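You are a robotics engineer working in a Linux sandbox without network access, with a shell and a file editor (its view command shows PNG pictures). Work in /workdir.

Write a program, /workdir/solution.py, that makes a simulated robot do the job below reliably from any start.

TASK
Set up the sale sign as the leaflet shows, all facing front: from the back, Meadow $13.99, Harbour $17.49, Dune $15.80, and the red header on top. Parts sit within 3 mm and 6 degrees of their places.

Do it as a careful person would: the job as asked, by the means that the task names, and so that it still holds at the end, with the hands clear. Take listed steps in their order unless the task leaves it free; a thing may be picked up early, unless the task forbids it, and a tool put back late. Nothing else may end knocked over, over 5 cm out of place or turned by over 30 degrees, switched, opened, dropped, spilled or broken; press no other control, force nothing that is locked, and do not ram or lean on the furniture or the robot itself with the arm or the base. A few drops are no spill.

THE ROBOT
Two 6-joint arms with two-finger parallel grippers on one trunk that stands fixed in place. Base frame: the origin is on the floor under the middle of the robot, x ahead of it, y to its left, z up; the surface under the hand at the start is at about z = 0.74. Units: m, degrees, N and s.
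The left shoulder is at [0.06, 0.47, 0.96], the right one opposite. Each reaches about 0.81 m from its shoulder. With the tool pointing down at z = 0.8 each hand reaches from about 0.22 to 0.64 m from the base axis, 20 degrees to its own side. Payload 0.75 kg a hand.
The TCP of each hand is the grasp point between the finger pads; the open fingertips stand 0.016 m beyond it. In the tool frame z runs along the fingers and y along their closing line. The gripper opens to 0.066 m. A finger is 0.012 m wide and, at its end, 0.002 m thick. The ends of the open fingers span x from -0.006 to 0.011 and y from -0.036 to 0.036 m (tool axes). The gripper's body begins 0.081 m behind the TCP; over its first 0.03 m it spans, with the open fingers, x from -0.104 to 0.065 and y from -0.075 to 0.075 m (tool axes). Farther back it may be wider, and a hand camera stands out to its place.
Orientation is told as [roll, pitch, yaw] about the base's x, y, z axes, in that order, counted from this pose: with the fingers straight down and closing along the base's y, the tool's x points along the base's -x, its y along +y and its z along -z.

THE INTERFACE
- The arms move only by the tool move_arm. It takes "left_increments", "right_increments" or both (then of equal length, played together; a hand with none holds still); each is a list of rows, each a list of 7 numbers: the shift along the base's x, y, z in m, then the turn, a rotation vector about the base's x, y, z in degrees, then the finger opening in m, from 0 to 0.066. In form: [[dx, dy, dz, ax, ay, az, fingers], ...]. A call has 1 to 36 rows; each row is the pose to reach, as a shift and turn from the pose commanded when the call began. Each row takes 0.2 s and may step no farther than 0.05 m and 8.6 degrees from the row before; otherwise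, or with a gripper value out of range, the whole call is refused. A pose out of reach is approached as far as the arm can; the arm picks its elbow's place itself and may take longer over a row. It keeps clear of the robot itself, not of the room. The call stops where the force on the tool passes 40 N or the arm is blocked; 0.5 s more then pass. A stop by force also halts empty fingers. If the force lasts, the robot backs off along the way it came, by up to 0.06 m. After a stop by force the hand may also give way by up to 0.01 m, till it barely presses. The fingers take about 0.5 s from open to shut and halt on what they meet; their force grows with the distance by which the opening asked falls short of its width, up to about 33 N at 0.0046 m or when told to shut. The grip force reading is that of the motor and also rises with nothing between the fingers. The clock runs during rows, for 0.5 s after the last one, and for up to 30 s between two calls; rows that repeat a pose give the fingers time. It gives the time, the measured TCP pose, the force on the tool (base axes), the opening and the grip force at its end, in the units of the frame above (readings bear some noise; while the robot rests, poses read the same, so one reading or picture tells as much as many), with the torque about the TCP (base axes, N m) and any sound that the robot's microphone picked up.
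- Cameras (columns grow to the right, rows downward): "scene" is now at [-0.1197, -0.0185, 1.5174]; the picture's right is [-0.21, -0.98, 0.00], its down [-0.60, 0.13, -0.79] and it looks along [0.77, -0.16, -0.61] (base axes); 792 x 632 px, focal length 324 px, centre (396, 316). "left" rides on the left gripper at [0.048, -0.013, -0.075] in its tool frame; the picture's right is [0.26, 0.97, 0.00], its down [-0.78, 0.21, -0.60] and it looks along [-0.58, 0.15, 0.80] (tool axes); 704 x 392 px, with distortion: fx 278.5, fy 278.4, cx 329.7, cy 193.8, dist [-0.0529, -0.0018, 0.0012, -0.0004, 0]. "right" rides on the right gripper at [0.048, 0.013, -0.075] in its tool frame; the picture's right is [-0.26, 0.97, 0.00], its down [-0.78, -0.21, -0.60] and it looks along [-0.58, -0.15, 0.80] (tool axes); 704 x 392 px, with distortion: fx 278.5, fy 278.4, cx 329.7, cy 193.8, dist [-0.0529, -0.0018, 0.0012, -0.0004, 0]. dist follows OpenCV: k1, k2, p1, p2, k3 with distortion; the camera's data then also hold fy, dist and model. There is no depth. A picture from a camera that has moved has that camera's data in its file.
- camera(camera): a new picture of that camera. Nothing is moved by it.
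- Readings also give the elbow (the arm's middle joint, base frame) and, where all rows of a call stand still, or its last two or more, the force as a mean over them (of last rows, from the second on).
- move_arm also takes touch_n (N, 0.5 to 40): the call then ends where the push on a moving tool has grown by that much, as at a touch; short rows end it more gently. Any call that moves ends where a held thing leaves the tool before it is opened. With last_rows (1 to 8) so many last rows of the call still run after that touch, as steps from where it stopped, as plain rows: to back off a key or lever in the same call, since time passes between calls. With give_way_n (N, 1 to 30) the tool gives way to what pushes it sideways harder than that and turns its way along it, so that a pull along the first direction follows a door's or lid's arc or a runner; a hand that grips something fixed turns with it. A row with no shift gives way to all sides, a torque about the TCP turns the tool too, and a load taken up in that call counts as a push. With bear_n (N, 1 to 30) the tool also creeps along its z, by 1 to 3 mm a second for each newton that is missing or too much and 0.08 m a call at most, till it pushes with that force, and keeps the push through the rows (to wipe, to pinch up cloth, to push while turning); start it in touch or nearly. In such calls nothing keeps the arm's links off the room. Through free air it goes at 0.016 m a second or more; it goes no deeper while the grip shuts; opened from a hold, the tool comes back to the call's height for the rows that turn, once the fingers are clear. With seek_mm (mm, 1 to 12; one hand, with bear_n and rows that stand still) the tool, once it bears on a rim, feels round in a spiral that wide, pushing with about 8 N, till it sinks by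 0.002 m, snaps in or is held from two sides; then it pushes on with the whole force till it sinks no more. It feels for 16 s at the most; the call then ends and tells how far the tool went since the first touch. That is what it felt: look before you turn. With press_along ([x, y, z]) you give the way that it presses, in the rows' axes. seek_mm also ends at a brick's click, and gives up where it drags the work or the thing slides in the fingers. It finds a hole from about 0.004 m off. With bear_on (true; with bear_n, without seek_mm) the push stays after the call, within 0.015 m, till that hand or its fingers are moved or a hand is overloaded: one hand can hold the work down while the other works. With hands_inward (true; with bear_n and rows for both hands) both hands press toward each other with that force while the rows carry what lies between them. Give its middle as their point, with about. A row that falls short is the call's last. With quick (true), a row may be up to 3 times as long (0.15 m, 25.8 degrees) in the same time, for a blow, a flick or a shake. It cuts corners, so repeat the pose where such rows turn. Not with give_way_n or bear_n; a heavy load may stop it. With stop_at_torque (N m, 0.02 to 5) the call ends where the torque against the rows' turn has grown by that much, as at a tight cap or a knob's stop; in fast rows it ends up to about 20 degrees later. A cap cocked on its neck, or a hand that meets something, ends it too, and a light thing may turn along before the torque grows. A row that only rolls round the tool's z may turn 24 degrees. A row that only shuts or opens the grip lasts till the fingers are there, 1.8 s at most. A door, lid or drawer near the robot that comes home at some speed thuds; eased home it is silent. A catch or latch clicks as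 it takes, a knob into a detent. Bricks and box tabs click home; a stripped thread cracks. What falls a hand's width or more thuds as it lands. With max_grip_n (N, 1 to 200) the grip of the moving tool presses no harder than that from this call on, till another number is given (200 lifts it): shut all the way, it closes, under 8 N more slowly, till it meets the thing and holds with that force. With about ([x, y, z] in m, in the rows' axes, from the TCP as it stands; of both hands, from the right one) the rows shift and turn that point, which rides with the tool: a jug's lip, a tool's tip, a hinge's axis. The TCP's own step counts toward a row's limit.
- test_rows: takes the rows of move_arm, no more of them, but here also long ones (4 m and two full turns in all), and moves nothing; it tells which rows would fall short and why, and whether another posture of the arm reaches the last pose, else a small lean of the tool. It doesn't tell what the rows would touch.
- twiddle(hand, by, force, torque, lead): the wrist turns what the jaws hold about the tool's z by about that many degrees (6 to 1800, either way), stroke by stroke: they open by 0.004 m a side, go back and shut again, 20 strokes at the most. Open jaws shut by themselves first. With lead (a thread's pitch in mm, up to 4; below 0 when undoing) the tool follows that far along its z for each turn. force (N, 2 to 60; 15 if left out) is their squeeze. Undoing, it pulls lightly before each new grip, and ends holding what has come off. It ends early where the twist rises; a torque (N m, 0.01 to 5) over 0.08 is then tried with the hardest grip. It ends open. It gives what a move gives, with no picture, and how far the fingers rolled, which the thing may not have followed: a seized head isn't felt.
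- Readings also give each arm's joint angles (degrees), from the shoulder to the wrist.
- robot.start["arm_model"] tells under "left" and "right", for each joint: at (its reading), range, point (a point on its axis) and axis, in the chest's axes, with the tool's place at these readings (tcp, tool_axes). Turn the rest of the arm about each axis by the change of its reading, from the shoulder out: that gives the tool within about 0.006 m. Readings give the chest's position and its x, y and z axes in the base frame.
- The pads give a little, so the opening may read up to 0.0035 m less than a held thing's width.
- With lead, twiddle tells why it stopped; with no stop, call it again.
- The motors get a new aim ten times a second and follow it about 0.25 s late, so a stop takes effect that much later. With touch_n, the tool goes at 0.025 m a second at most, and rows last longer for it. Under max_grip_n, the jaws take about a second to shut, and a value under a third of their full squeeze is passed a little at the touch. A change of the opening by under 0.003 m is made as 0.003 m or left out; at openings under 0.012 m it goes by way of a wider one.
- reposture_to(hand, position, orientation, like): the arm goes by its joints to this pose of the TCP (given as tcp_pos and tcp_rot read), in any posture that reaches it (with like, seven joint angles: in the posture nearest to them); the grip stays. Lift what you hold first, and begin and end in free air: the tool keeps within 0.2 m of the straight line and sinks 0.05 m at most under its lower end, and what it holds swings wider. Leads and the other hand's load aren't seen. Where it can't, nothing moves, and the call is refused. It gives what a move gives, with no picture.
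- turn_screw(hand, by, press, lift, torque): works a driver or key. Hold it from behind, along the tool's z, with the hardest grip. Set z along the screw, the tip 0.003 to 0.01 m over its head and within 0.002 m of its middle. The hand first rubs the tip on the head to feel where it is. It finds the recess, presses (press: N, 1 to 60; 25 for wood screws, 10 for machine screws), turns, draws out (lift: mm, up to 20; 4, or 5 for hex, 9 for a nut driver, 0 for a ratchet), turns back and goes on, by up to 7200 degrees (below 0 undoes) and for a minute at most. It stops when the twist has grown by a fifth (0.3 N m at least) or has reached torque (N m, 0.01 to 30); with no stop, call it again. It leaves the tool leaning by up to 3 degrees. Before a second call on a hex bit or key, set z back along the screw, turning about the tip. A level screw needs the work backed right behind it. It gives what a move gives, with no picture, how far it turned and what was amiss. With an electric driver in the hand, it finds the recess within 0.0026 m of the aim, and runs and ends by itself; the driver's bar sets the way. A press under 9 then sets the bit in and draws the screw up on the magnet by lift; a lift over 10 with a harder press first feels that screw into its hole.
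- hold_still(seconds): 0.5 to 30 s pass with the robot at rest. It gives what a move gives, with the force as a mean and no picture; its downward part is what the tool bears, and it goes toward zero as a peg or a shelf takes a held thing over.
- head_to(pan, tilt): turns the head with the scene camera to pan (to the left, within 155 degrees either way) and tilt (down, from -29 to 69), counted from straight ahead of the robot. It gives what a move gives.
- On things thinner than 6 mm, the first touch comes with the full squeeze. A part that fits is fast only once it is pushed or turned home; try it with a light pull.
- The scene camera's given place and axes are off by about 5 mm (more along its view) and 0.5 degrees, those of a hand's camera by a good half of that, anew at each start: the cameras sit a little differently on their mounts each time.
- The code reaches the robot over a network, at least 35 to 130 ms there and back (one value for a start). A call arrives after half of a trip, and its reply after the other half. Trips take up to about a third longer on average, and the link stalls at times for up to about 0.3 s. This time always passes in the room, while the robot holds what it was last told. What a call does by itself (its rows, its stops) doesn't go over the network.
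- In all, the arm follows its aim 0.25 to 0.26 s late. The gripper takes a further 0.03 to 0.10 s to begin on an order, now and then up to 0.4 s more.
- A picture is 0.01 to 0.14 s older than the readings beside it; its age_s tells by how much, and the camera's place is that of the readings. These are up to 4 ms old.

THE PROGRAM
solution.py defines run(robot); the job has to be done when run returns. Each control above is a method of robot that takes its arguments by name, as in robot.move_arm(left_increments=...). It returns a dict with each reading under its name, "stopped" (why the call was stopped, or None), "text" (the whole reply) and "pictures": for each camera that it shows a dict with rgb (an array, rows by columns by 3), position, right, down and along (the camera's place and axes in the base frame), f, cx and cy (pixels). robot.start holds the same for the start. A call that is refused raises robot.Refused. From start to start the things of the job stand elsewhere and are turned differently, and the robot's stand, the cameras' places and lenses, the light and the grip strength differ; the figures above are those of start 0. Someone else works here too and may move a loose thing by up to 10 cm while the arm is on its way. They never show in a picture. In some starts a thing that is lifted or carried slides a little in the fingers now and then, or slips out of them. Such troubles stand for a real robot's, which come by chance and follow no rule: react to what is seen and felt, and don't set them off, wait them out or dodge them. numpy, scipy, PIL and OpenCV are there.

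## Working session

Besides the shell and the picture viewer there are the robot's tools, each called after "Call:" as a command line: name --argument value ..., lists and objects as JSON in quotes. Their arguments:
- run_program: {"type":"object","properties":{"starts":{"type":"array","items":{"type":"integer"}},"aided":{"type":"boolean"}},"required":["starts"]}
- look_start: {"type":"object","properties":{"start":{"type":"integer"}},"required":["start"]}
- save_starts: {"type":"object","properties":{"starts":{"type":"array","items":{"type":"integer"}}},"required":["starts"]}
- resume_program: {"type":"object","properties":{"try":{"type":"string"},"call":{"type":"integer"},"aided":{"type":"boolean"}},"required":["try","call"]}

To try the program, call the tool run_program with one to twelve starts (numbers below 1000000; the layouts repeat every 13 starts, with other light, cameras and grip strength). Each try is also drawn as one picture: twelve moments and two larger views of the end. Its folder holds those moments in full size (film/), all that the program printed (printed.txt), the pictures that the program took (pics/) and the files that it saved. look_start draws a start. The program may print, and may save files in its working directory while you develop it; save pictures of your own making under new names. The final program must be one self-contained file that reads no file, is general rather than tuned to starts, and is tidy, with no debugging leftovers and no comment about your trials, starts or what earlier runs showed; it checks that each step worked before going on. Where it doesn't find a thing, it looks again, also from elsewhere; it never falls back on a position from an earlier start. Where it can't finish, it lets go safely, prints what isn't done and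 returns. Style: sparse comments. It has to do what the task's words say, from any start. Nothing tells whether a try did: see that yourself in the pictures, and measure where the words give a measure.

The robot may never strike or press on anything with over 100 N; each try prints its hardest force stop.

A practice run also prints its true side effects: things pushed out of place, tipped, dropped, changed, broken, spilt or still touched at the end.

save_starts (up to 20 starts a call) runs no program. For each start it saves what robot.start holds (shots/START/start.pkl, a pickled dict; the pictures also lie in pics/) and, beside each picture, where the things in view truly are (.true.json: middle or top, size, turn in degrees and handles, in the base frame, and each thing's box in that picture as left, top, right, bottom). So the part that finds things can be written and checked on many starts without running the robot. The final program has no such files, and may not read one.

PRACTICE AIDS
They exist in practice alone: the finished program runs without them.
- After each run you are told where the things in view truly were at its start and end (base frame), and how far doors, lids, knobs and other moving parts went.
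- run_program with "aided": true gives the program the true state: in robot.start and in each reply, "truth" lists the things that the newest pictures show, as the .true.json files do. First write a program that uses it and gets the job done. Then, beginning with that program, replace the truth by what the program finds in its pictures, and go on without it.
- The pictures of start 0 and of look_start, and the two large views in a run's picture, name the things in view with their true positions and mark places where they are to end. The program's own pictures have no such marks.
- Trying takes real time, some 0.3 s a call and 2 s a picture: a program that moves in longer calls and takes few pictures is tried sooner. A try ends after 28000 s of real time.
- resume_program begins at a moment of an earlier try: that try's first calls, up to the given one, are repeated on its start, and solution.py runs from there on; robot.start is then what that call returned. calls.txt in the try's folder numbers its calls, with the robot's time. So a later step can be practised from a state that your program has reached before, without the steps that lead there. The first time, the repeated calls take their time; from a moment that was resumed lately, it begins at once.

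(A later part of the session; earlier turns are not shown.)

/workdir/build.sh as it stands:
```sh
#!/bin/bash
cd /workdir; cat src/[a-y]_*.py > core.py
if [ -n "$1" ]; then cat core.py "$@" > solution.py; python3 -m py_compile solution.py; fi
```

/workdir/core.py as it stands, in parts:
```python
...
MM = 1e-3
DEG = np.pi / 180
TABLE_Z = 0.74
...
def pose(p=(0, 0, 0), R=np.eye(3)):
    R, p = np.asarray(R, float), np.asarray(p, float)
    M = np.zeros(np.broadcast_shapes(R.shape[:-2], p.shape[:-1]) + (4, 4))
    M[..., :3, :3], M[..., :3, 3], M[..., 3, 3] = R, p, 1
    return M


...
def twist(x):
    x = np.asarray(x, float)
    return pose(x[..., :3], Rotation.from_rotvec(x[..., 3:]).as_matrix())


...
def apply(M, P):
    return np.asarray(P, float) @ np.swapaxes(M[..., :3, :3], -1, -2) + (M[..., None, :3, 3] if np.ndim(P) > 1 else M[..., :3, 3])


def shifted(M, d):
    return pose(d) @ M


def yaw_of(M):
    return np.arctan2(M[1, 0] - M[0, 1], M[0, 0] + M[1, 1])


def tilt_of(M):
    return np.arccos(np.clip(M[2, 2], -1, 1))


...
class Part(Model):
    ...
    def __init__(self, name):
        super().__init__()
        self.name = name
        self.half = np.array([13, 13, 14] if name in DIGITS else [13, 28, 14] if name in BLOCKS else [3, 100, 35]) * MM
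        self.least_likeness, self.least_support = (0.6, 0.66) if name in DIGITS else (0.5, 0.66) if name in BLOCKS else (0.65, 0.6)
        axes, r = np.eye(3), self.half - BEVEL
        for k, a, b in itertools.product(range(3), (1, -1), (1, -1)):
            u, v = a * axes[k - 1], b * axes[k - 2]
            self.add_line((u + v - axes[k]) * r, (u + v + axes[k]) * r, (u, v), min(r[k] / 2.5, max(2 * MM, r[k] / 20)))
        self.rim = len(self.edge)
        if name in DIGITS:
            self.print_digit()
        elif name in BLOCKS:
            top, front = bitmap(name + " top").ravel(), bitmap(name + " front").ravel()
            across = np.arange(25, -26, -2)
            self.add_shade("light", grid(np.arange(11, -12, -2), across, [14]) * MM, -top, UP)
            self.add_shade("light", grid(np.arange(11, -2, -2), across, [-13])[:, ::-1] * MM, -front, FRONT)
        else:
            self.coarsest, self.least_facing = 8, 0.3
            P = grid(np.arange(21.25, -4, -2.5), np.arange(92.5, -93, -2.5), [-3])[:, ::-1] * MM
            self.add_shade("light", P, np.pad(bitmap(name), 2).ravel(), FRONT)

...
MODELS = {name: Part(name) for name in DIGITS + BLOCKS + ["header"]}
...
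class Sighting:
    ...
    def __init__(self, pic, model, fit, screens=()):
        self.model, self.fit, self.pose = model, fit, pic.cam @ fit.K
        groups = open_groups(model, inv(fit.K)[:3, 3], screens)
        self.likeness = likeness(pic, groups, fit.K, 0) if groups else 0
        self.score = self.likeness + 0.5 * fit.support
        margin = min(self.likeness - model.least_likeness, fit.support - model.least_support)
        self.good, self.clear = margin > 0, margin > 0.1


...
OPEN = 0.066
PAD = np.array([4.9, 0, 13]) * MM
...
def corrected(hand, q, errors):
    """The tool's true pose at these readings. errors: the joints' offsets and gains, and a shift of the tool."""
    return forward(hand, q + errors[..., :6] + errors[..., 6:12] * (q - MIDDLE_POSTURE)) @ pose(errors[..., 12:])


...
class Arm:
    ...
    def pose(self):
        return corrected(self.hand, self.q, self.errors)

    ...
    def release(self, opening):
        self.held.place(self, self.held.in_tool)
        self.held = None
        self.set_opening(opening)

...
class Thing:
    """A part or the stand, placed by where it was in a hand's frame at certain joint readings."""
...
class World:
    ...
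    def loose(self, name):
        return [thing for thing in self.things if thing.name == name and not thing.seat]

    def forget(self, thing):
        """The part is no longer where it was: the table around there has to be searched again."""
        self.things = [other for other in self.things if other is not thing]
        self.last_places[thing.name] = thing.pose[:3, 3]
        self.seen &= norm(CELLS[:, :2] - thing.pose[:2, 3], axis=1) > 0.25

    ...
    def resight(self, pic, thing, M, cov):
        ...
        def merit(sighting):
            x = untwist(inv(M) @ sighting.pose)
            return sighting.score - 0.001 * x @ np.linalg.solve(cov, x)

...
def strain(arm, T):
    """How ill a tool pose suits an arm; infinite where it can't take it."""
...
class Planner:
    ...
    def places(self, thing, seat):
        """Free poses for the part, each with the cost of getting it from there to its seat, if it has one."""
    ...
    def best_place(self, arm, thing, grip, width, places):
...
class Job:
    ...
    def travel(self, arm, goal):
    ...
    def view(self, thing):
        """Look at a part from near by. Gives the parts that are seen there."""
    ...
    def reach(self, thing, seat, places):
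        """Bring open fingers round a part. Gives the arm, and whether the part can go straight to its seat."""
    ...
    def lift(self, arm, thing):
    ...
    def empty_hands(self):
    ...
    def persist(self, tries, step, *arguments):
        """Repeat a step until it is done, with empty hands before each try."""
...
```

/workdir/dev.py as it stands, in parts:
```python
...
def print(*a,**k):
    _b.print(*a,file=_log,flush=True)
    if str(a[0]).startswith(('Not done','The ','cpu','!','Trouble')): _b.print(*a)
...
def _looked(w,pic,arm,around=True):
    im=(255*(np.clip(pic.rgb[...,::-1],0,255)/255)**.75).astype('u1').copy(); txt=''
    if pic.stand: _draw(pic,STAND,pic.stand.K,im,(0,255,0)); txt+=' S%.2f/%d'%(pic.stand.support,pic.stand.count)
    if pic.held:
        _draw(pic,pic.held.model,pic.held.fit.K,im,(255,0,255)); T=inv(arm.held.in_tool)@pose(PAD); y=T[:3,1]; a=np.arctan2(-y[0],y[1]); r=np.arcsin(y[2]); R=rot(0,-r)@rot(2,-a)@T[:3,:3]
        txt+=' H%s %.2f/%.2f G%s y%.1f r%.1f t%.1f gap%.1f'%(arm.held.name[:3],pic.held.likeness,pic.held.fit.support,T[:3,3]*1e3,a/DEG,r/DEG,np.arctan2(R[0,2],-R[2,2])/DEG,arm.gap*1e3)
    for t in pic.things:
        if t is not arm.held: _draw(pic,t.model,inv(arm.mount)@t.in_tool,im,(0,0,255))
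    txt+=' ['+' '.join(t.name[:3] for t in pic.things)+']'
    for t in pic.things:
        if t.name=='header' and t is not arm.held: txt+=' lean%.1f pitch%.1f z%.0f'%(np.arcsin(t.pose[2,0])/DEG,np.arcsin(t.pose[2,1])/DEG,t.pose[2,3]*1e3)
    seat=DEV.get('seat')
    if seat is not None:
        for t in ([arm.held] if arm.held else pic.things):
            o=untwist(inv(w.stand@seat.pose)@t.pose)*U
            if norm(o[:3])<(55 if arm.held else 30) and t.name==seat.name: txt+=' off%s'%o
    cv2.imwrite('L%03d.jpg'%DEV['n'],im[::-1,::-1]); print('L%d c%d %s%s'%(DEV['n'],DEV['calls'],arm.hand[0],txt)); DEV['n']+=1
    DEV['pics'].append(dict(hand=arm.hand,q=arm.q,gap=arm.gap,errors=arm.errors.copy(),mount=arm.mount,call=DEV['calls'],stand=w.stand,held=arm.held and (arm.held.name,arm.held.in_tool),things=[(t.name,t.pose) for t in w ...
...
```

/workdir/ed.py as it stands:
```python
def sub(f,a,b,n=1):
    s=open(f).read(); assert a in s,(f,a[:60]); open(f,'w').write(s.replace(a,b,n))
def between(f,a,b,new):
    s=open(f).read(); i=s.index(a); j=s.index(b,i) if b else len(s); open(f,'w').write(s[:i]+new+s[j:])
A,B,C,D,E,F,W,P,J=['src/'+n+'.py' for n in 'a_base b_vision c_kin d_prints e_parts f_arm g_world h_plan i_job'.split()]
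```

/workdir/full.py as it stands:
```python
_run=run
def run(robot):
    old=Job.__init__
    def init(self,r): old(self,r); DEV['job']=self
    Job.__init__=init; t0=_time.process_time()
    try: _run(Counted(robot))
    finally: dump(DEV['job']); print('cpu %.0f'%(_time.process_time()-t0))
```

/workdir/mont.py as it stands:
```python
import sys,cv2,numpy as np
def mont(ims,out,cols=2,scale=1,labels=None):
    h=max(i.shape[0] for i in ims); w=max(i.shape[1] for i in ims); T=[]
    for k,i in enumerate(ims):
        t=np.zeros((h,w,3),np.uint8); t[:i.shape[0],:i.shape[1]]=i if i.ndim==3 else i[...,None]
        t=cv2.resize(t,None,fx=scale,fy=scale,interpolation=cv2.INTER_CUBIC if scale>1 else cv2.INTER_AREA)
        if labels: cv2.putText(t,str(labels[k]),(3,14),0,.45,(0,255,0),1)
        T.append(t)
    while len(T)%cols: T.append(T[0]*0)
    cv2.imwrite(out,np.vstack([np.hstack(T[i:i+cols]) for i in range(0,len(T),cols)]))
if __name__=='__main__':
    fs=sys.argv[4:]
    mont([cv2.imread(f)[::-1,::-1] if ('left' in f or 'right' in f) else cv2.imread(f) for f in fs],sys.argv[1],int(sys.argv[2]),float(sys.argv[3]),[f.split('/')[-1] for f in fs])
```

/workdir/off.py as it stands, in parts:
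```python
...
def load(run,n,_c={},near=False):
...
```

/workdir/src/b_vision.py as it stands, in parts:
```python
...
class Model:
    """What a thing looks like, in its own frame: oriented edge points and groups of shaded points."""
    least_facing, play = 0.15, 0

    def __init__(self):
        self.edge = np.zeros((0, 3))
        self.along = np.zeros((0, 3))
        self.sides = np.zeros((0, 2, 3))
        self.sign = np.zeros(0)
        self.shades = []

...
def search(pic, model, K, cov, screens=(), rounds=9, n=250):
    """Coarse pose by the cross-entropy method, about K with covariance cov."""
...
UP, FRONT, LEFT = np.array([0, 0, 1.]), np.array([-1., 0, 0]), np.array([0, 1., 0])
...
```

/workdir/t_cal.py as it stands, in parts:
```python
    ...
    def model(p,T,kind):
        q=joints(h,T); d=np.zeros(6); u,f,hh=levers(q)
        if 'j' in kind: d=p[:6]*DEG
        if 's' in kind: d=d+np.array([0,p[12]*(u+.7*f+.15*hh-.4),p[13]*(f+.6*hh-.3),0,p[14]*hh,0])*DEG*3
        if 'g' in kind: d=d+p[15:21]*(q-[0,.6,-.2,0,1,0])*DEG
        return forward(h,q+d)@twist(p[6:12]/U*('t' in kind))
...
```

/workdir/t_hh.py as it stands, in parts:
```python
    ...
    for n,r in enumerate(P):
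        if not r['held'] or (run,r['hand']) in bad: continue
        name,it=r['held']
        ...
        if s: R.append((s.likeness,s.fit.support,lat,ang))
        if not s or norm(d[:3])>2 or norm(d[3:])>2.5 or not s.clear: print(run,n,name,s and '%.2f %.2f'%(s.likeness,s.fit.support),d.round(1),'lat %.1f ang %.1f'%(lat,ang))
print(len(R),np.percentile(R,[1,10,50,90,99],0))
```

View /workdir/v/a.png

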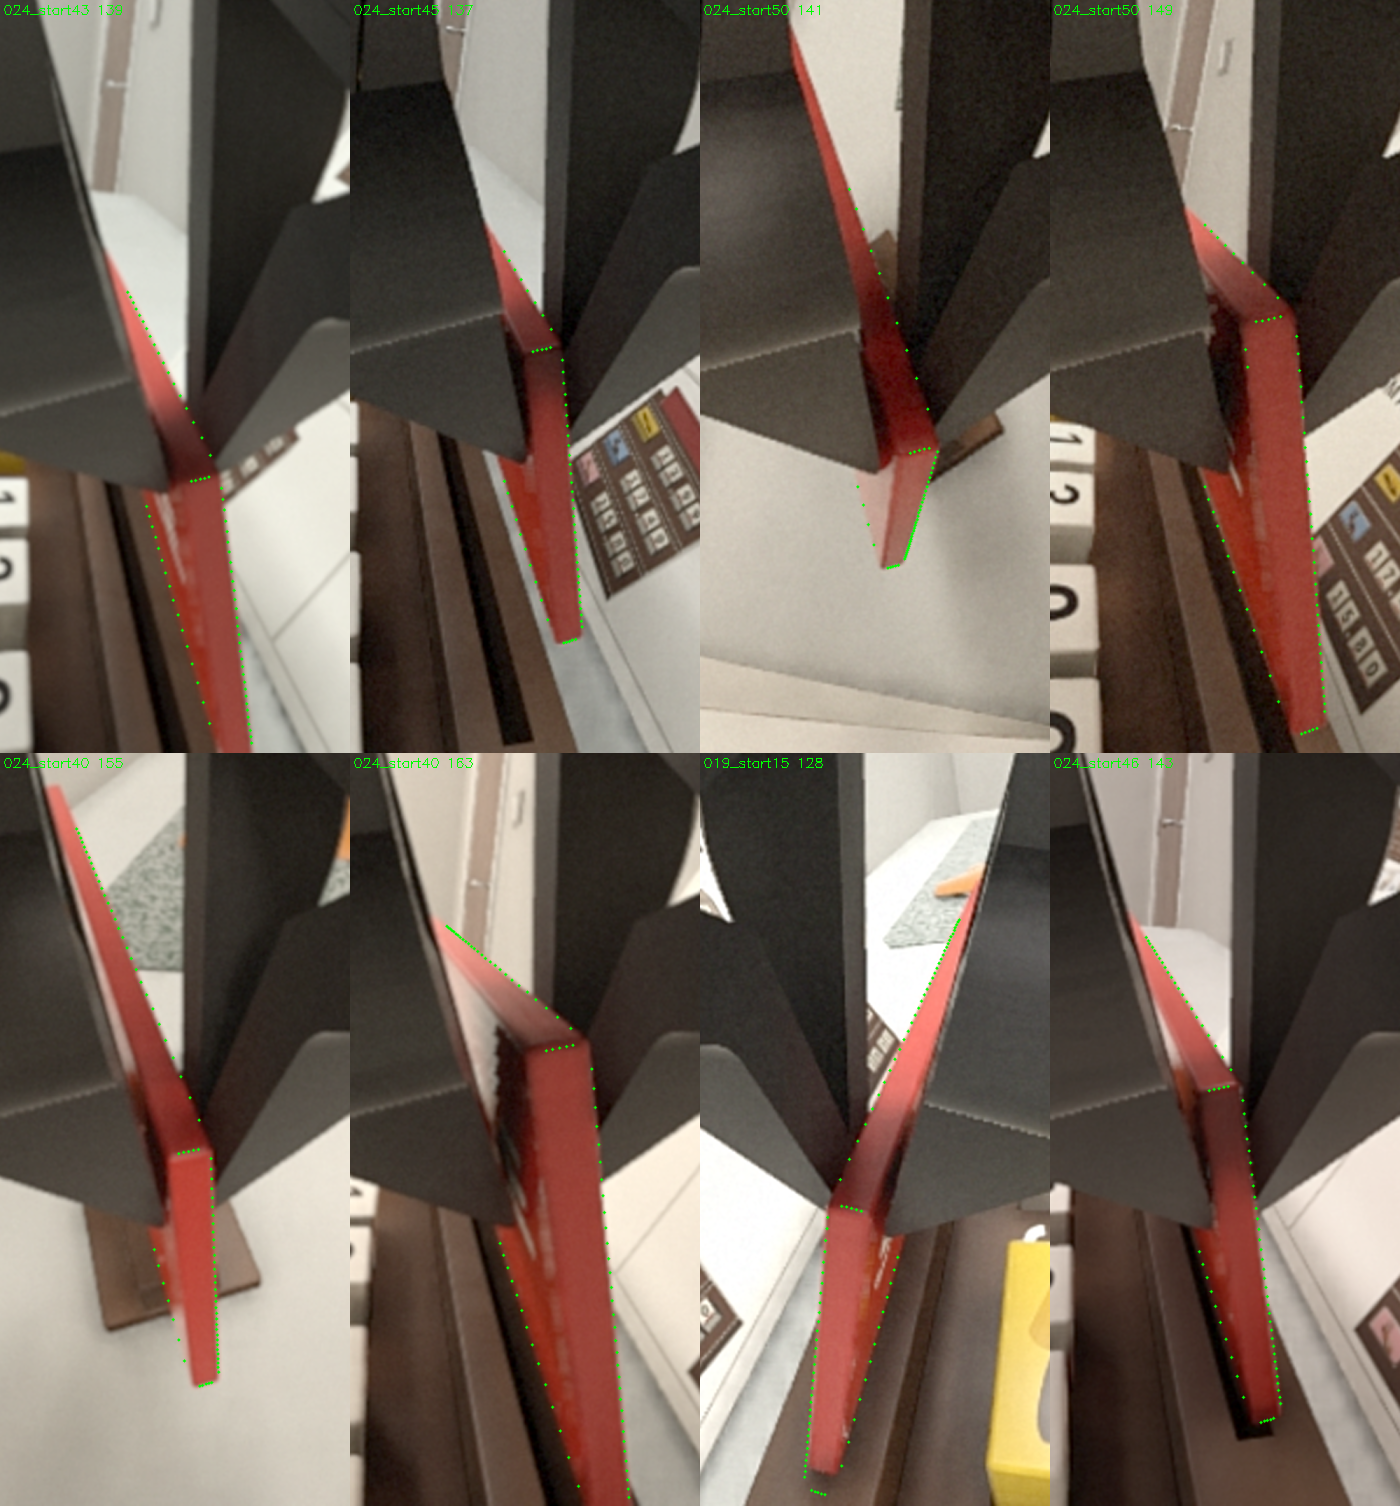

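```bash
cd /workdir; python3 - <<'E'
from ed import *
sub(W,'0.001 * x @ np.linalg.solve','0.002 * x @ np.linalg.solve')
sub(B,'least_facing, play = 0.15, 0','least_facing, play, clear_margin = 0.15, 0, 0.1')
sub(E,'self.coarsest, self.least_facing = 8, 0.3','self.coarsest, self.least_facing, self.clear_margin = 8, 0.3, 0.28')
sub(E,'margin > 0, margin > 0.1','margin > 0, margin > model.clear_margin')
sub('t_hh.py',"if not r['held'] or","if not r['held'] or r['held'][0] not in [k for k,_ in r['things']] or")
sub('t_hh.py',"or not s.clear: print","or s.fit.support<.7: print")
E
./build.sh; python3 t_h4.py 019_start15 024_start50 | cut -c12- | sed -n '3,10p;21,25p' & python3 t_hh.py c; wait
```

```text
 125 old (-1.9  86.6 26.1 t 17.5) new (-0.3  79.9 20.1 t 28.4) 1.00 0.96 n73
 126 old (-1.9  86.7 25.9 t 18.1) new (-0.1  79.5 19.3 t 28.8) 0.98 0.96 n73
 127 old (-1.7  88.9 24.0 t 18.3) new ( 0.2  77.9 17.7 t 24.9) 0.99 0.91 n96
 128 old (-2.1  87.5 24.4 t 18.2) new ( 0.4  77.4 16.4 t 19.8) 0.97 0.97 n79
 129 old (-1.9  85.7 27.0 t 15.8) new ( 0.1  78.8 18.5 t 20.4) 0.98 0.94 n82
 130 old (-2.0  85.8 27.6 t 14.7) new ( 0.0  79.0 18.6 t 20.5) 0.98 0.95 n81
 131 old (-1.9  86.1 27.3 t 14.8) new (-0.0  78.8 18.6 t 19.7) 0.97 0.92 n84
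 132 old (-2.1  86.6 27.5 t 12.8) new (-0.1  79.4 19.0 t 18.4) 0.99 0.93 n82
 141 old ( 1.2  89.7 15.0 t -5.5) new ( 0.1  88.0 14.3 t -4.7) 0.94 0.98 n57
 142 old ( 0.7  89.0 15.5 t -3.7) new (-0.0  87.8 14.1 t -4.8) 0.98 0.97 n58
 147 old (-4.4 -84.1 14.8 t 20.5) new (-0.5 -72.4  3.5 t 30.8) 0.94 0.93 n67
 148 old (-3.0 -80.7 22.4 t 31.9) new (-0.3 -72.1  3.4 t 30.7) 0.97 0.87 n68
 149 old (-2.9 -81.3 22.2 t 32.0) new ( 0.7 -70.4  1.7 t 28.5) 0.95 0.87 n67
019_start10 20 1 0.91 0.88 [ 1.4  0.1 -1.8 -0.5 -4.8 -0.7] lat 0.3 ang 0.7
019_start30 120 8 None [ 0.2 -1.2  1.6 -0.7  0.3 -0.2] lat 0.2 ang 0.4
019_start33 60 harbour 0.73 0.90 [-0.5 -3.   0.7 -0.4 -0.1  0.4] lat 0.4 ang 1.2
024_start40 128 5 None [-0.  -0.3  2.5 -1.  -2.4  2. ] lat 0.4 ang 3.2
024_start43 120 8 None [ 1.5 -1.6 -2.9 -0.5 -1.4 -0.8] lat 1.5 ang 1.6
024_start49 60 1 0.88 0.77 [-0.1 -0.4  0.6  2.8  0.   0.3] lat 0.3 ang 1.3
024_start49 92 dune None [-0.6 -4.3  1.3  1.2 -1.  -0.2] lat 0.6 ang 1.0
024_start50 76 7 0.80 0.76 [-0.1 -0.4  0.3  3.1  0.   0.3] lat 0.2 ang 1.0
371 [[0.63 0.74 0.01 0.03]
 [0.8  0.81 0.03 0.21]
 [0.92 0.9  0.14 0.54]
 [0.95 0.95 0.26 1.03]
 [0.97 0.98 0.39 1.92]]
```

```bash
cd /workdir; grep -l "left the" runs/*/log.txt | while read f; do echo $f; grep -B3 "left the tool\|left the fingers" $f | cut -c1-170 | head -6; done; ls runs/*/log.txt | wc -l; for s in 45 50; do grep -B4 -A6 "not gripped" runs/024_start$s/log.txt | cut -c1-170; done
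```

```text
runs/024_start41/log.txt
L17 c70 r S0.71/271 [hea mea har] lean0.0 pitch0.2 z781
L18 c75 r Hmea 0.89/0.97 G[-1.1  0.   1.5] y0.3 r0.3 t29.9 gap55.1 [hea] lean0.0 pitch0.1 z781
  -- set_down c75
Trouble: stopped in row 9 (right hand): the held thing left the tool; the commanded pose is now the measured one.
Trouble: the meadow has left the fingers.
38
L31 c114 r S0.87/770 [hea mea 3 1] lean-0.1 pitch0.6 z779 off[-0.4 -0.9  0.1  0.8 -1.2  0.1]
===== 9 in the back row c114
  -- reach c114
L32 c116 r S0.86/983 [1 9 2 9 2]
Trouble: the 9 is not gripped well.
  -- reach c121
L33 c123 r S0.86/987 [1 2 9 2]
Trouble: the 9 is not where it was, or can't be reached.
  -- reach c123
L34 c127 l [1 2 9 4 9]
L35 c132 l H9 0.96/0.85 G[0.8 0.6 0.2] y-89.8 r-0.5 t-0.4 gap24.8 [1 2 4 9]
L39 c145 l H9 0.93/0.86 G[0.1 1.  2. ] y-89.7 r-1.2 t0.7 gap24.9 [1 9]
L40 c150 l [1 9 9]
  -- reach c150
L41 c154 r [1 9 9 9]
Trouble: the 9 is not gripped well.
  -- reach c159
L42 c161 r [1 9 9]
Trouble: the 9 is not where it was, or can't be reached.
  -- reach c161
L43 c165 l [9 8 2 7 9]
L44 c174 l H9 0.86/0.83 G[0.  0.2 0.6] y-89.6 r-0.9 t-0.2 gap24.9 [2 7]
--
Trouble: the meadow is not where it was, or can't be reached.
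L166 c611 r S0.91/1836 [1 9 4 1 har 7 3 9 mea] off[-3.8 -3.4  3.7 -2.   0.3 -1. ]
  -- reach c611
L167 c613 r S0.92/901 [1 3 9 mea] off[-0.3 -0.1 -0.  -1.  -0.9  0.3]
Trouble: the meadow is not gripped well.
  -- reach c620
L168 c624 l S0.88/1752 [1 1 mea] off[ 1.5  1.9  3.4 10.5 -1.4 -0.2]
L169 c628 r S0.91/1242 [1 9 1 3 9 mea] off[ 0.   4.5  4.1 10.1 -0.5 -0.4]
L170 c635 r S0.93/689 Hmea 0.70/0.93 G[-7.3  0.1  6.4] y0.3 r0.1 t47.9 gap54.7 [1 3] off[ 1.5  2.4 42.8 10.3 -0.3 -0.3]
  -- insert c635
L171 c637 r S0.89/618 Hmea 0.76/0.89 G[-7.4  0.1  6.3] y-0.0 r0.0 t48.5 gap54.7 [] off[ -1.1   4.6  46.5   8.2 -12.2   0.3]
```

```bash
cd /workdir; sed -n '116,123p' runs/024_start45/calls.txt | cut -c1-250; python3 - <<'E'
from off import *
ims=[cv2.imread(f'runs/{r}/L{n:03d}.jpg') for r,n in (('024_start45',32),('024_start45',33),('024_start50',41),('024_start50',42))]
mont(ims,'v/a.png',2,1)
for r,n in (('024_start45',32),('024_start45',33),('024_start50',41),('024_start50',42)):
    p=load(r,n).r; T=corrected(p['hand'],p['q'],p['errors']); print(r,n,apply(T,PAD)*1e3,[ (M[:3,3]*1e3).round().tolist()+[round(yaw_of(M)/DEG)] for k,M in p['things'] if k=='9'])
E
```

```text
116 194.1 s camera
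117 195.9 s move_arm
118 197.3 s move_arm
119 198.3 s move_arm
120 199.3 s move_arm
121 201.4 s move_arm
122 203.8 s move_arm
123 203.9 s camera
024_start45 32 [423.34   9.04 818.97] [[443.0, 9.0, 754.0, 0], [377.0, 88.0, 754.0, 4], [501.0, 189.0, 753.0, -3]]
024_start45 33 [422.59   9.6  819.56] [[377.0, 88.0, 754.0, 4], [501.0, 189.0, 754.0, -3]]
024_start50 41 [331.32  87.37 821.61] [[480.0, 59.0, 753.0, -25], [340.0, 105.0, 753.0, 60], [474.0, 248.0, 753.0, 8]]
024_start50 42 [328.38  89.3  817.8 ] [[481.0, 58.0, 753.0, -26], [474.0, 248.0, 753.0, 7]]
```

View /workdir/v/a.png

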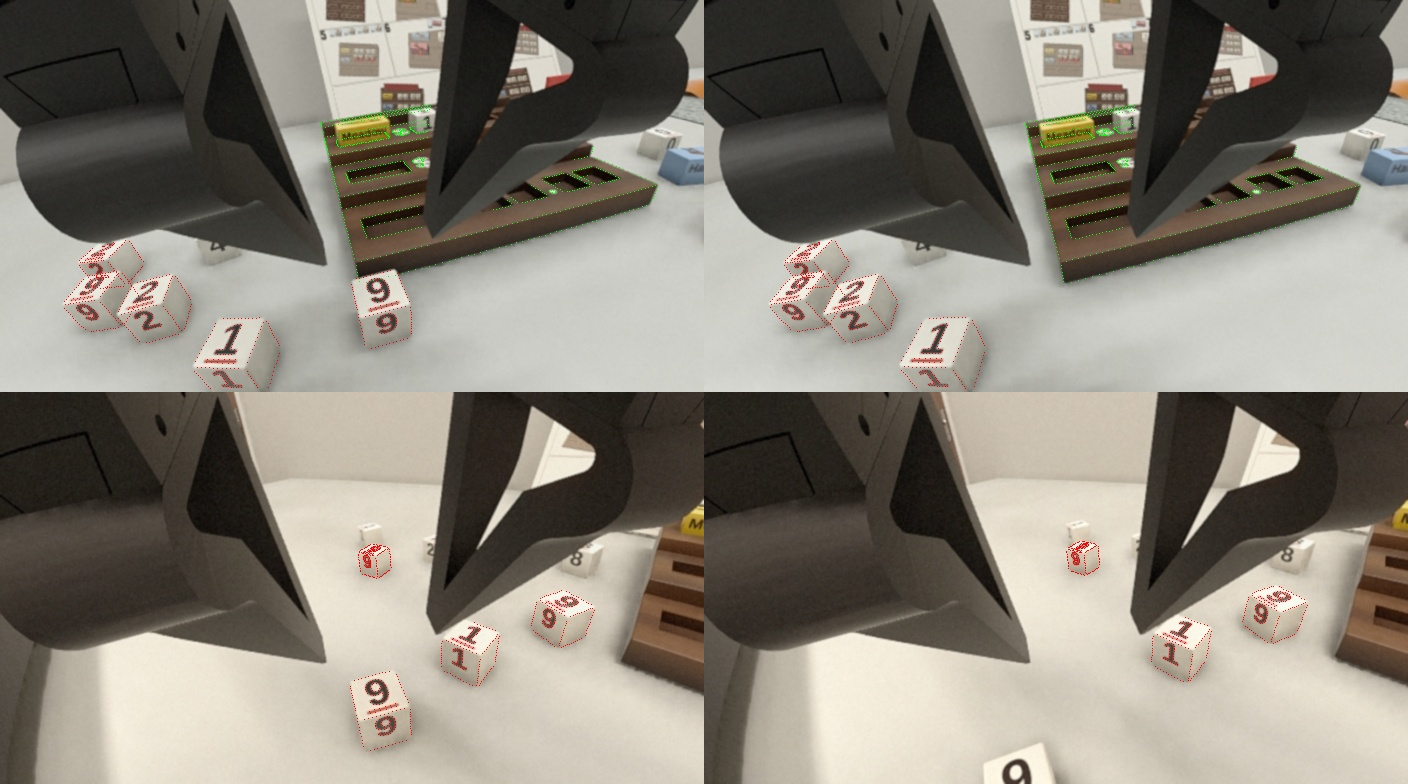

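```bash
cd /workdir; sed -i 's/^    if pic.held:$/    if arm.held and not pic.held: txt+=" H%s 0.00\/0.00 x"%arm.held.name[:3]\n    if pic.held:/' dev.py; cat > st_drop.py <<'E'

def _work(self):
    self.persist(3,self.survey); w=self.world; rng=np.random.default_rng(5); spots=[]
    for name in ['meadow','harbour','dune','3','7','4','5','8','0','1']:
        try:
            self.empty_hands(); thing=w.loose(name)[0]; places=self.plan.places(thing,None)
            arm,_=self.reach(thing,None,places); self.lift(arm,thing)
            poses=places[0]; far=np.array([min([norm(M[:2,3]-t.pose[:2,3]) for t in w.things if t is not thing]+[norm(M[:2,3]-s) for s in spots]) for M in poses])
            ok=(far>.07)&(poses[:,0,3]>.3)&(np.abs(poses[:,1,3])<.38)
            _,place=self.plan.best_place(arm,thing,inv(thing.in_tool),arm.gap+MM,(poses[ok],rng.random(ok.sum())))
            for _ in range(50):
                T=shifted(place@twist(np.r_[0,0,0,rng.normal(size=3)*.45])@inv(thing.in_tool),rng.uniform(.05,.11)*UP)
                if np.isfinite(strain(arm,T)): break
            self.travel(arm,T); print('! drop',name,(thing.pose[:3,3]*0+(arm.pose@thing.in_tool)[:3,3])*1e3,'tilt %.0f'%(tilt_of(arm.pose@thing.in_tool)/DEG))
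            arm.release(OPEN); self.robot.hold_still(seconds=1.5); w.forget(thing); spots.append(place[:2,3])
        except Exception as e: print('! fail',name,e)
    print('! looks from',DEV['n'],'call',DEV['calls'])
    for s in spots:
        t=Thing(MODELS['1'],self.arms[1],inv(self.arms[1].pose)@pose((*s,TABLE_Z+.014))); self.view(t)
    w.seen[:]=False; n=DEV['n']
    self.search(lambda:DEV['n']>n+8,np.array([.35,0,0]),.3)
Job.work=_work
E
./build.sh dev.py full.py st_drop.py
```

```text
(no output)
```

Call:
run_program --starts '[41,43,47]'

```text
start 41: the program ran to its end; ended at 493 s after 240 calls; force stops 0; side effects: none; picture: runs/025_start41/film.png
truly, at the start (base frame, m): dune style block middle [0.377, -0.023, 0.754], turned -65.0 degrees; harbour style block middle [0.579, -0.249, 0.754], turned -81.0 degrees; meadow style block middle [0.594, -0.107, 0.754], turned -79.0 degrees; number one cube middle [0.526, 0.357, 0.754], turned -95.0 degrees; number five cube middle [0.659, 0.404, 0.754], turned -86.0 degrees; number eight cube middle [0.613, 0.266, 0.754], turned -75.0 degrees; number zero cube middle [0.519, -0.117, 0.754], turned -61.0 degrees; number one cube middle [0.379, -0.095, 0.754], turned -115.0 degrees; number seven cube middle [0.547, 0.311, 0.754], turned -102.0 degrees; number four cube middle [0.664, 0.306, 0.754], turned -91.0 degrees; number nine cube middle [0.451, 0.256, 0.754], turned -74.0 degrees; number one cube middle [0.558, 0.518, 0.754], turned -100.0 degrees; number three cube middle [0.719, 0.385, 0.754], turned -92.0 degrees; number nine cube middle [0.427, 0.389, 0.754], turned -85.0 degrees; number nine cube middle [0.475, 0.453, 0.754], turned -105.0 degrees; sale header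 middle [0.667, -0.182, 0.781], turned -97.0 degrees
truly, at the end (base frame, m): dune style block middle [0.381, 0.062, 0.754], turned -90.0 degrees; harbour style block middle [0.455, -0.373, 0.756], turned -91.0 degrees; meadow style block middle [0.433, 0.111, 0.753], turned -18.0 degrees; number one cube middle [0.342, 0.366, 0.753], turned -145.0 degrees; number eight cube middle [0.369, 0.106, 0.753], turned -80.0 degrees; number zero cube middle [0.416, -0.276, 0.753], turned 126.0 degrees; number one cube middle [0.379, -0.095, 0.754], turned -115.0 degrees; number seven cube middle [0.243, 0.434, 0.754], turned -95.0 degrees; number four cube middle [0.448, 0.215, 0.754], turned -55.0 degrees; number nine cube middle [0.452, 0.261, 0.754], turned -84.0 degrees; number one cube middle [0.558, 0.518, 0.754], turned -100.0 degrees; number three cube middle [0.27, -0.235, 0.753], turned -114.0 degrees; number nine cube middle [0.431, 0.39, 0.754], turned -88.0 degrees; number nine cube middle [0.475, 0.453, 0.754], turned -105.0 degrees; sale header middle [0.667, -0.182, 0.781], turned -97.0 degrees; number two cube middle [0.48, 0.342, 0.754], turned -85.0 degrees
! drop meadow [410.   70.7 847.6] tilt 19
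! drop harbour [ 479.  -349.8  861.6] tilt 38
! drop dune [374.8  -0.3 830. ] tilt 14
! drop 3 [305.7 -69.9 851.9] tilt 23
! drop 7 [337.7 350.6 808.8] tilt 36
! drop 4 [407.1 175.1 854.4] tilt 54
! drop 5 [304.2  37.1 838.3] tilt 21
! drop 8 [338.6 141.6 857.4] tilt 45
! drop 0 [ 513.9 -211.6  830.1] tilt 42
! drop 1 [409.5 315.9 859.5] tilt 39
! looks from 37 call 176
Not done: meadow in the back row, 1 in the back row, 3 in the back row, 9 in the back row, 9 in the back row, harbour in the middle row, 1 in the middle row, 7 in the middle row, 4 in the middle row, 9 in the middle row, dune in the front row, 1 in the front row, 5 in the front row, 8 in the front row, 0 in the front row, the header
cpu 43

start 43: the program ran to its end; ended at 401 s after 213 calls; force stops 0; side effects: none; picture: runs/025_start43/film.png
truly, at the start (base frame, m): dune style block middle [0.349, -0.208, 0.754], turned -67.0 degrees; harbour style block middle [0.563, -0.459, 0.754], turned -86.0 degrees; meadow style block middle [0.608, -0.313, 0.754], turned -83.0 degrees; number one cube middle [0.411, 0.021, 0.754], turned -131.0 degrees; number five cube middle [0.659, 0.153, 0.754], turned -98.0 degrees; number eight cube middle [0.662, 0.096, 0.754], turned -70.0 degrees; number zero cube middle [0.533, -0.274, 0.754], turned -82.0 degrees; number one cube middle [0.385, -0.361, 0.754], turned -122.0 degrees; number seven cube middle [0.545, 0.123, 0.754], turned -100.0 degrees; number four cube middle [0.565, 0.054, 0.754], turned -108.0 degrees; number nine cube middle [0.487, 0.086, 0.754], turned -82.0 degrees; number one cube middle [0.37, 0.172, 0.754], turned -110.0 degrees; number three cube middle [0.479, 0.287, 0.754], turned -59.0 degrees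; number nine cube middle [0.405, 0.12, 0.754], turned -120.0 degrees; number nine cube middle [0.638, 0.307, 0.754], turned -74.0 degrees; sale header middle [0.676, -0.39, 0.781], turned -101.0 degrees
truly, at the end (base frame, m): dune style block middle [0.379, -0.114, 0.754], turned 10.0 degrees; harbour style block middle [0.495, -0.392, 0.753], turned -71.0 degrees; meadow style block middle [0.54, -0.381, 0.754], turned -81.0 degrees; number one cube middle [0.411, 0.021, 0.754], turned -131.0 degrees; number five cube middle [0.635, 0.044, 0.754], turned 2.0 degrees; number eight cube middle [0.52, 0.312, 0.753], turned -81.0 degrees; number one cube middle [0.385, -0.361, 0.754], turned -122.0 degrees; number seven cube middle [0.4, 0.202, 0.754], turned -159.0 degrees; number four cube middle [0.282, -0.096, 0.753], turned 135.0 degrees; number nine cube middle [0.487, 0.086, 0.754], turned -82.0 degrees; number one cube middle [0.314, 0.254, 0.753], turned 114.0 degrees; number three cube middle [0.342, 0.331, 0.753], turned 28.0 degrees; number nine cube middle [0.405, 0.12, 0.754], turned -120.0 degrees; number nine cube middle [0.638, 0.307, 0.754], turned -74.0 degrees; sale header middle [0.676, -0.39, 0.781], turned -101.0 degrees; number two cube middle [0.542, 0.204, 0.754], turned -98.0 degrees
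! fail meadow the meadow is not where it was, or can't be reached
! drop harbour [ 480.1 -314.7  851. ] tilt 32
! drop dune [ 303.5 -175.2  861.4] tilt 7
! drop 3 [408.9 349.7 813.9] tilt 15
! drop 7 [445.3 210.1 818.3] tilt 35
! drop 4 [341.3 -70.8 830.9] tilt 13
! drop 5 [550.6 105.3 853.9] tilt 11
! drop 8 [479.5 281.1 822.8] tilt 19
! drop 0 [ 303.8 -280.5  832.2] tilt 6
! drop 1 [305.3 210.2 805.1] tilt 24
! looks from 33 call 157
Not done: meadow in the back row, 1 in the back row, 3 in the back row, 9 in the back row, 9 in the back row, harbour in the middle row, 1 in the middle row, 7 in the middle row, 4 in the middle row, 9 in the middle row, dune in the front row, 1 in the front row, 5 in the front row, 8 in the front row, 0 in the front row, the header
cpu 38

start 47: the program ran to its end; ended at 465 s after 232 calls; force stops 0; side effects: none; picture: runs/025_start47/film.png
truly, at the start (base frame, m): dune style block middle [0.419, -0.303, 0.754], turned -115.0 degrees; harbour style block middle [0.594, -0.456, 0.754], turned -93.0 degrees; meadow style block middle [0.601, -0.29, 0.754], turned -81.0 degrees; number one cube middle [0.436, 0.013, 0.754], turned -109.0 degrees; number five cube middle [0.684, 0.133, 0.754], turned -120.0 degrees; number eight cube middle [0.633, 0.089, 0.754], turned -64.0 degrees; number zero cube middle [0.511, -0.28, 0.754], turned -66.0 degrees; number one cube middle [0.597, -0.364, 0.754], turned -124.0 degrees; number seven cube middle [0.536, 0.084, 0.754], turned -113.0 degrees; number four cube middle [0.594, 0.151, 0.754], turned -122.0 degrees; number nine cube middle [0.443, 0.067, 0.754], turned -82.0 degrees; number one cube middle [0.347, 0.244, 0.754], turned -117.0 degrees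; number three cube middle [0.477, 0.269, 0.754], turned -55.0 degrees; number nine cube middle [0.391, 0.176, 0.754], turned -82.0 degrees; number nine cube middle [0.613, 0.314, 0.754], turned -109.0 degrees; sale header middle [0.663, -0.351, 0.781], turned -87.0 degrees
truly, at the end (base frame, m): 
! drop meadow [ 372.9 -211.   816.3] tilt 51
! drop harbour [ 303.8 -246.4  819.4] tilt 47
! drop dune [ 338.2 -350.3  856.4] tilt 41
! drop 3 [479.4 246.  851.7] tilt 31
! drop 7 [550.  349.4 844.6] tilt 19
! fail 4 the 4 is not where it was, or can't be reached
! drop 5 [305.3 -70.2 818.7] tilt 20
! drop 8 [550.5  70.5 848.6] tilt 3
! drop 0 [ 443.7 -350.2  834.7] tilt 81
! drop 1 [409.4   0.3 807.4] tilt 23
! looks from 42 call 178
Not done: meadow in the back row, 1 in the back row, 3 in the back row, 9 in the back row, 9 in the back row, harbour in the middle row, 1 in the middle row, 7 in the middle row, 4 in the middle row, 9 in the middle row, dune in the front row, 1 in the front row, 5 in the front row, 8 in the front row, 0 in the front row, the header
cpu 49
```

```bash
cd /workdir; python3 - <<'E'
from off import *
ims=[cv2.imread(f'runs/{r}/L{n:03d}.jpg') for r,n in (('025_start41',37),('025_start41',39),('025_start41',42),('025_start41',45),('025_start43',35),('025_start43',38),('025_start47',42),('025_start47',45))]
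mont(ims,'v/a.png',2,1)
E
grep -A25 "looks from" runs/025_start41/log.txt | grep ^L | cut -c1-100
```

```text
L37 c178 l S0.92/1423 [9 4]
L38 c182 r [hea har] lean0.4 pitch-0.3 z780
L39 c186 l S0.90/981 [1 4 dun]
L40 c190 r [1]
L41 c194 l [2 9 2 9]
L42 c196 l S0.92/1106 [9 4]
L43 c198 l S0.91/1322 [dun]
L44 c200 l S0.92/1611 [4]
L45 c204 r [hea] lean0.7 pitch-0.1 z780
L46 c208 l [2 9 2 4]
L47 c210 l [1 4 dun]
L48 c212 l S0.99/1311 [1 4]
L49 c216 r [hea 1] lean0.8 pitch0.1 z782
L50 c218 r [1]
L51 c222 l [2 9 4 7]
```

View /workdir/v/a.png

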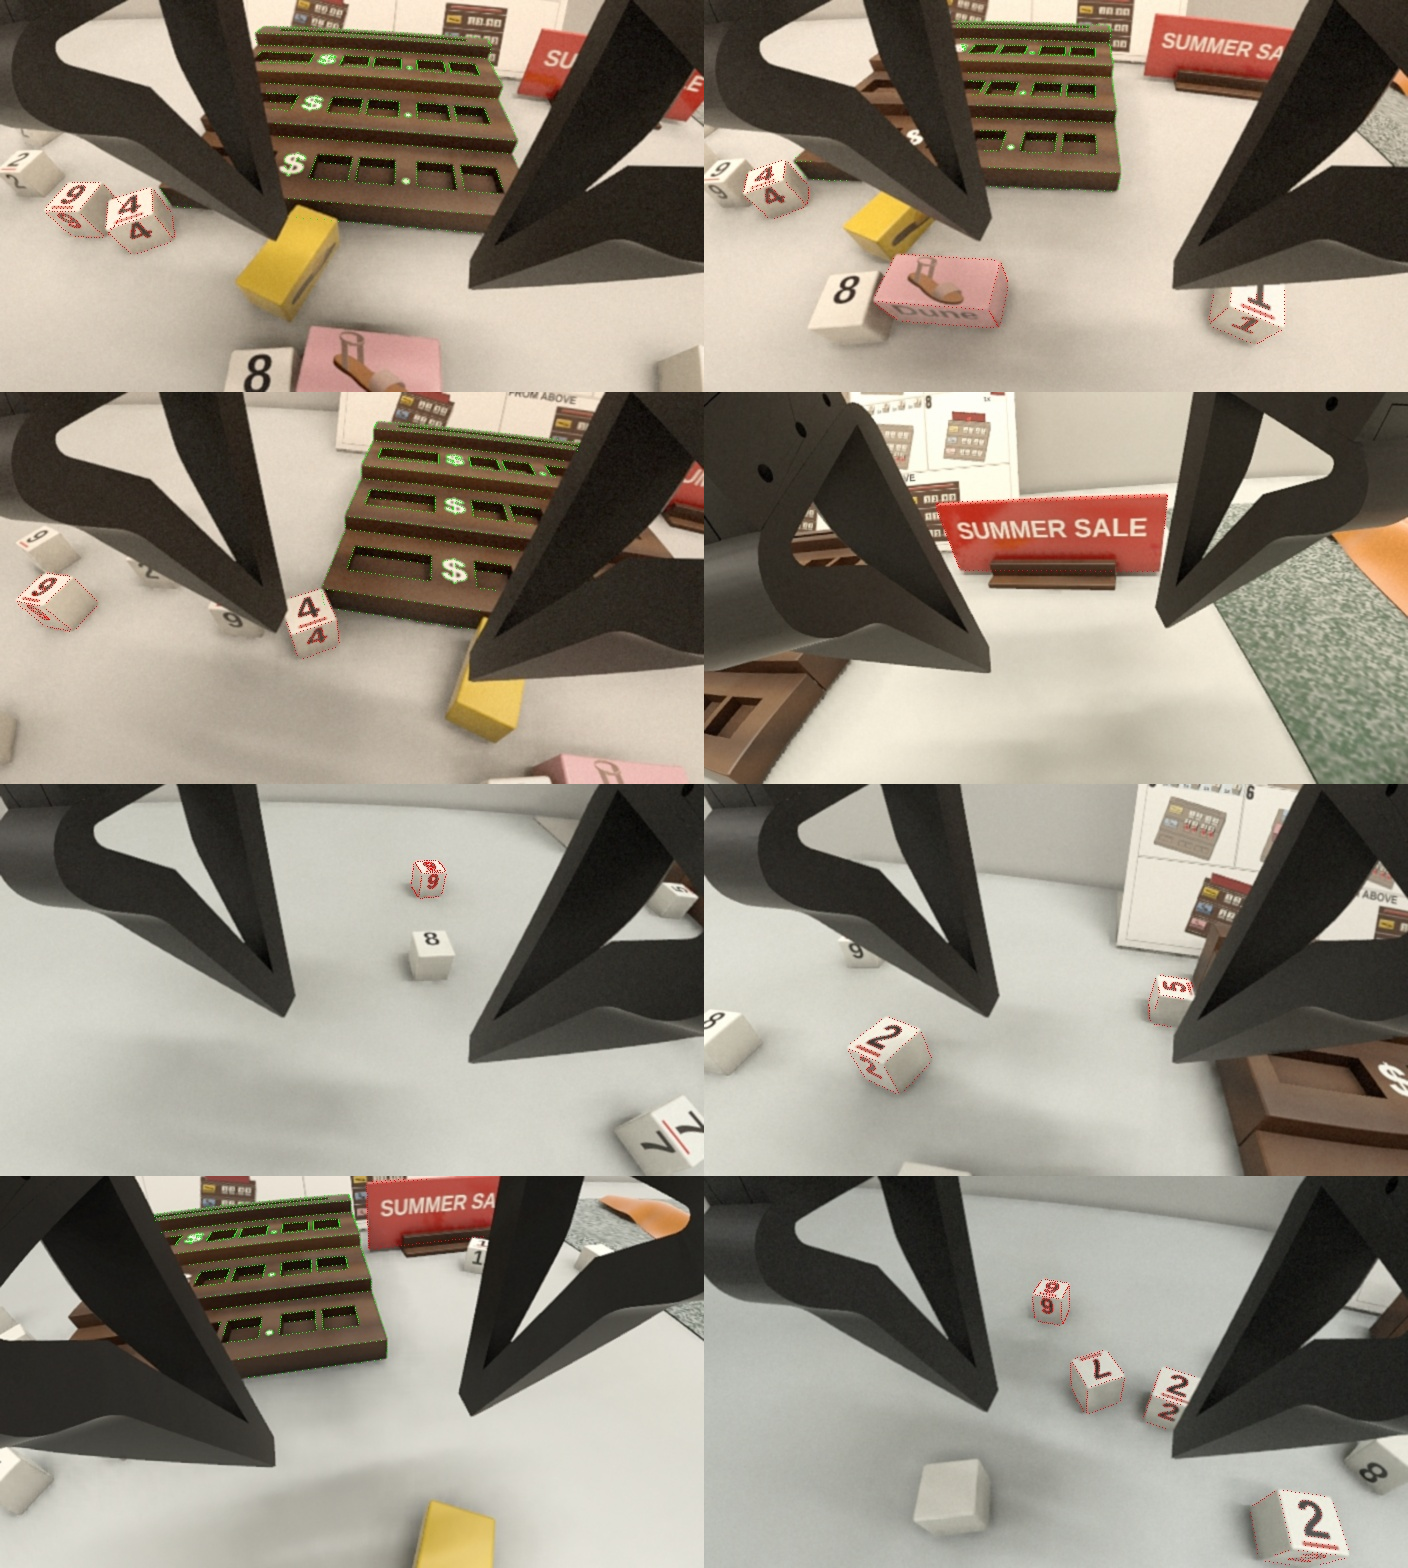

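```bash
cd /workdir; python3 - <<'E'
from off import *
L=(('019_start30',120),('024_start40',128),('024_start43',120),('024_start49',92),('024_start46',56),('024_start43',96))
ims=[cv2.imread(f'runs/{r}/L{n:03d}.jpg')[110:392,230:570] for r,n in L]
mont(ims,'v/a.png',3,1.35,L)
import os
for r,n in L: os.system(f"grep -A1 '^L{n} ' runs/{r}/log.txt | cut -c1-130")
E
```

```text
L120 c439 l S0.86/296 H8 0.00/0.88 G[-0.   5.6  1.7] y-90.0 r0.0 t47.1 gap25.6 [har]
  -- set_down c439
L128 c477 l S0.76/379 H5 0.00/0.92 G[0.  6.3 7.4] y-90.0 r-0.0 t52.8 gap25.1 [har]
  -- set_down c477
L120 c437 l S0.82/287 H8 0.00/0.98 G[0.  6.3 0.6] y-90.0 r0.0 t47.0 gap25.5 [har]
  -- set_down c437
L92 c341 r Hdun 0.37/0.93 G[-0.  -1.8  2.6] y90.0 r-0.0 t17.4 gap24.9 [0]
  -- insert c341
L56 c208 r Hhar 0.84/0.99 G[ -0.2 -19.1   2.7] y89.9 r0.5 t41.6 gap24.8 [dun]
  -- insert c208
L96 c349 r S0.78/407 Hdun 0.52/0.85 G[ 0.  -0.2  3. ] y90.1 r0.5 t25.0 gap24.8 [] off[  1.3   2.4  20.    5.3 -12.6  -0.5]
L97 c352 r S0.84/205 Hdun 0.58/0.93 G[ 0.1 -0.2  2.9] y89.9 r0.4 t25.6 gap24.8 [] off[-0.9 -1.1  0.3 -0.4 -0.1  0.2]
```

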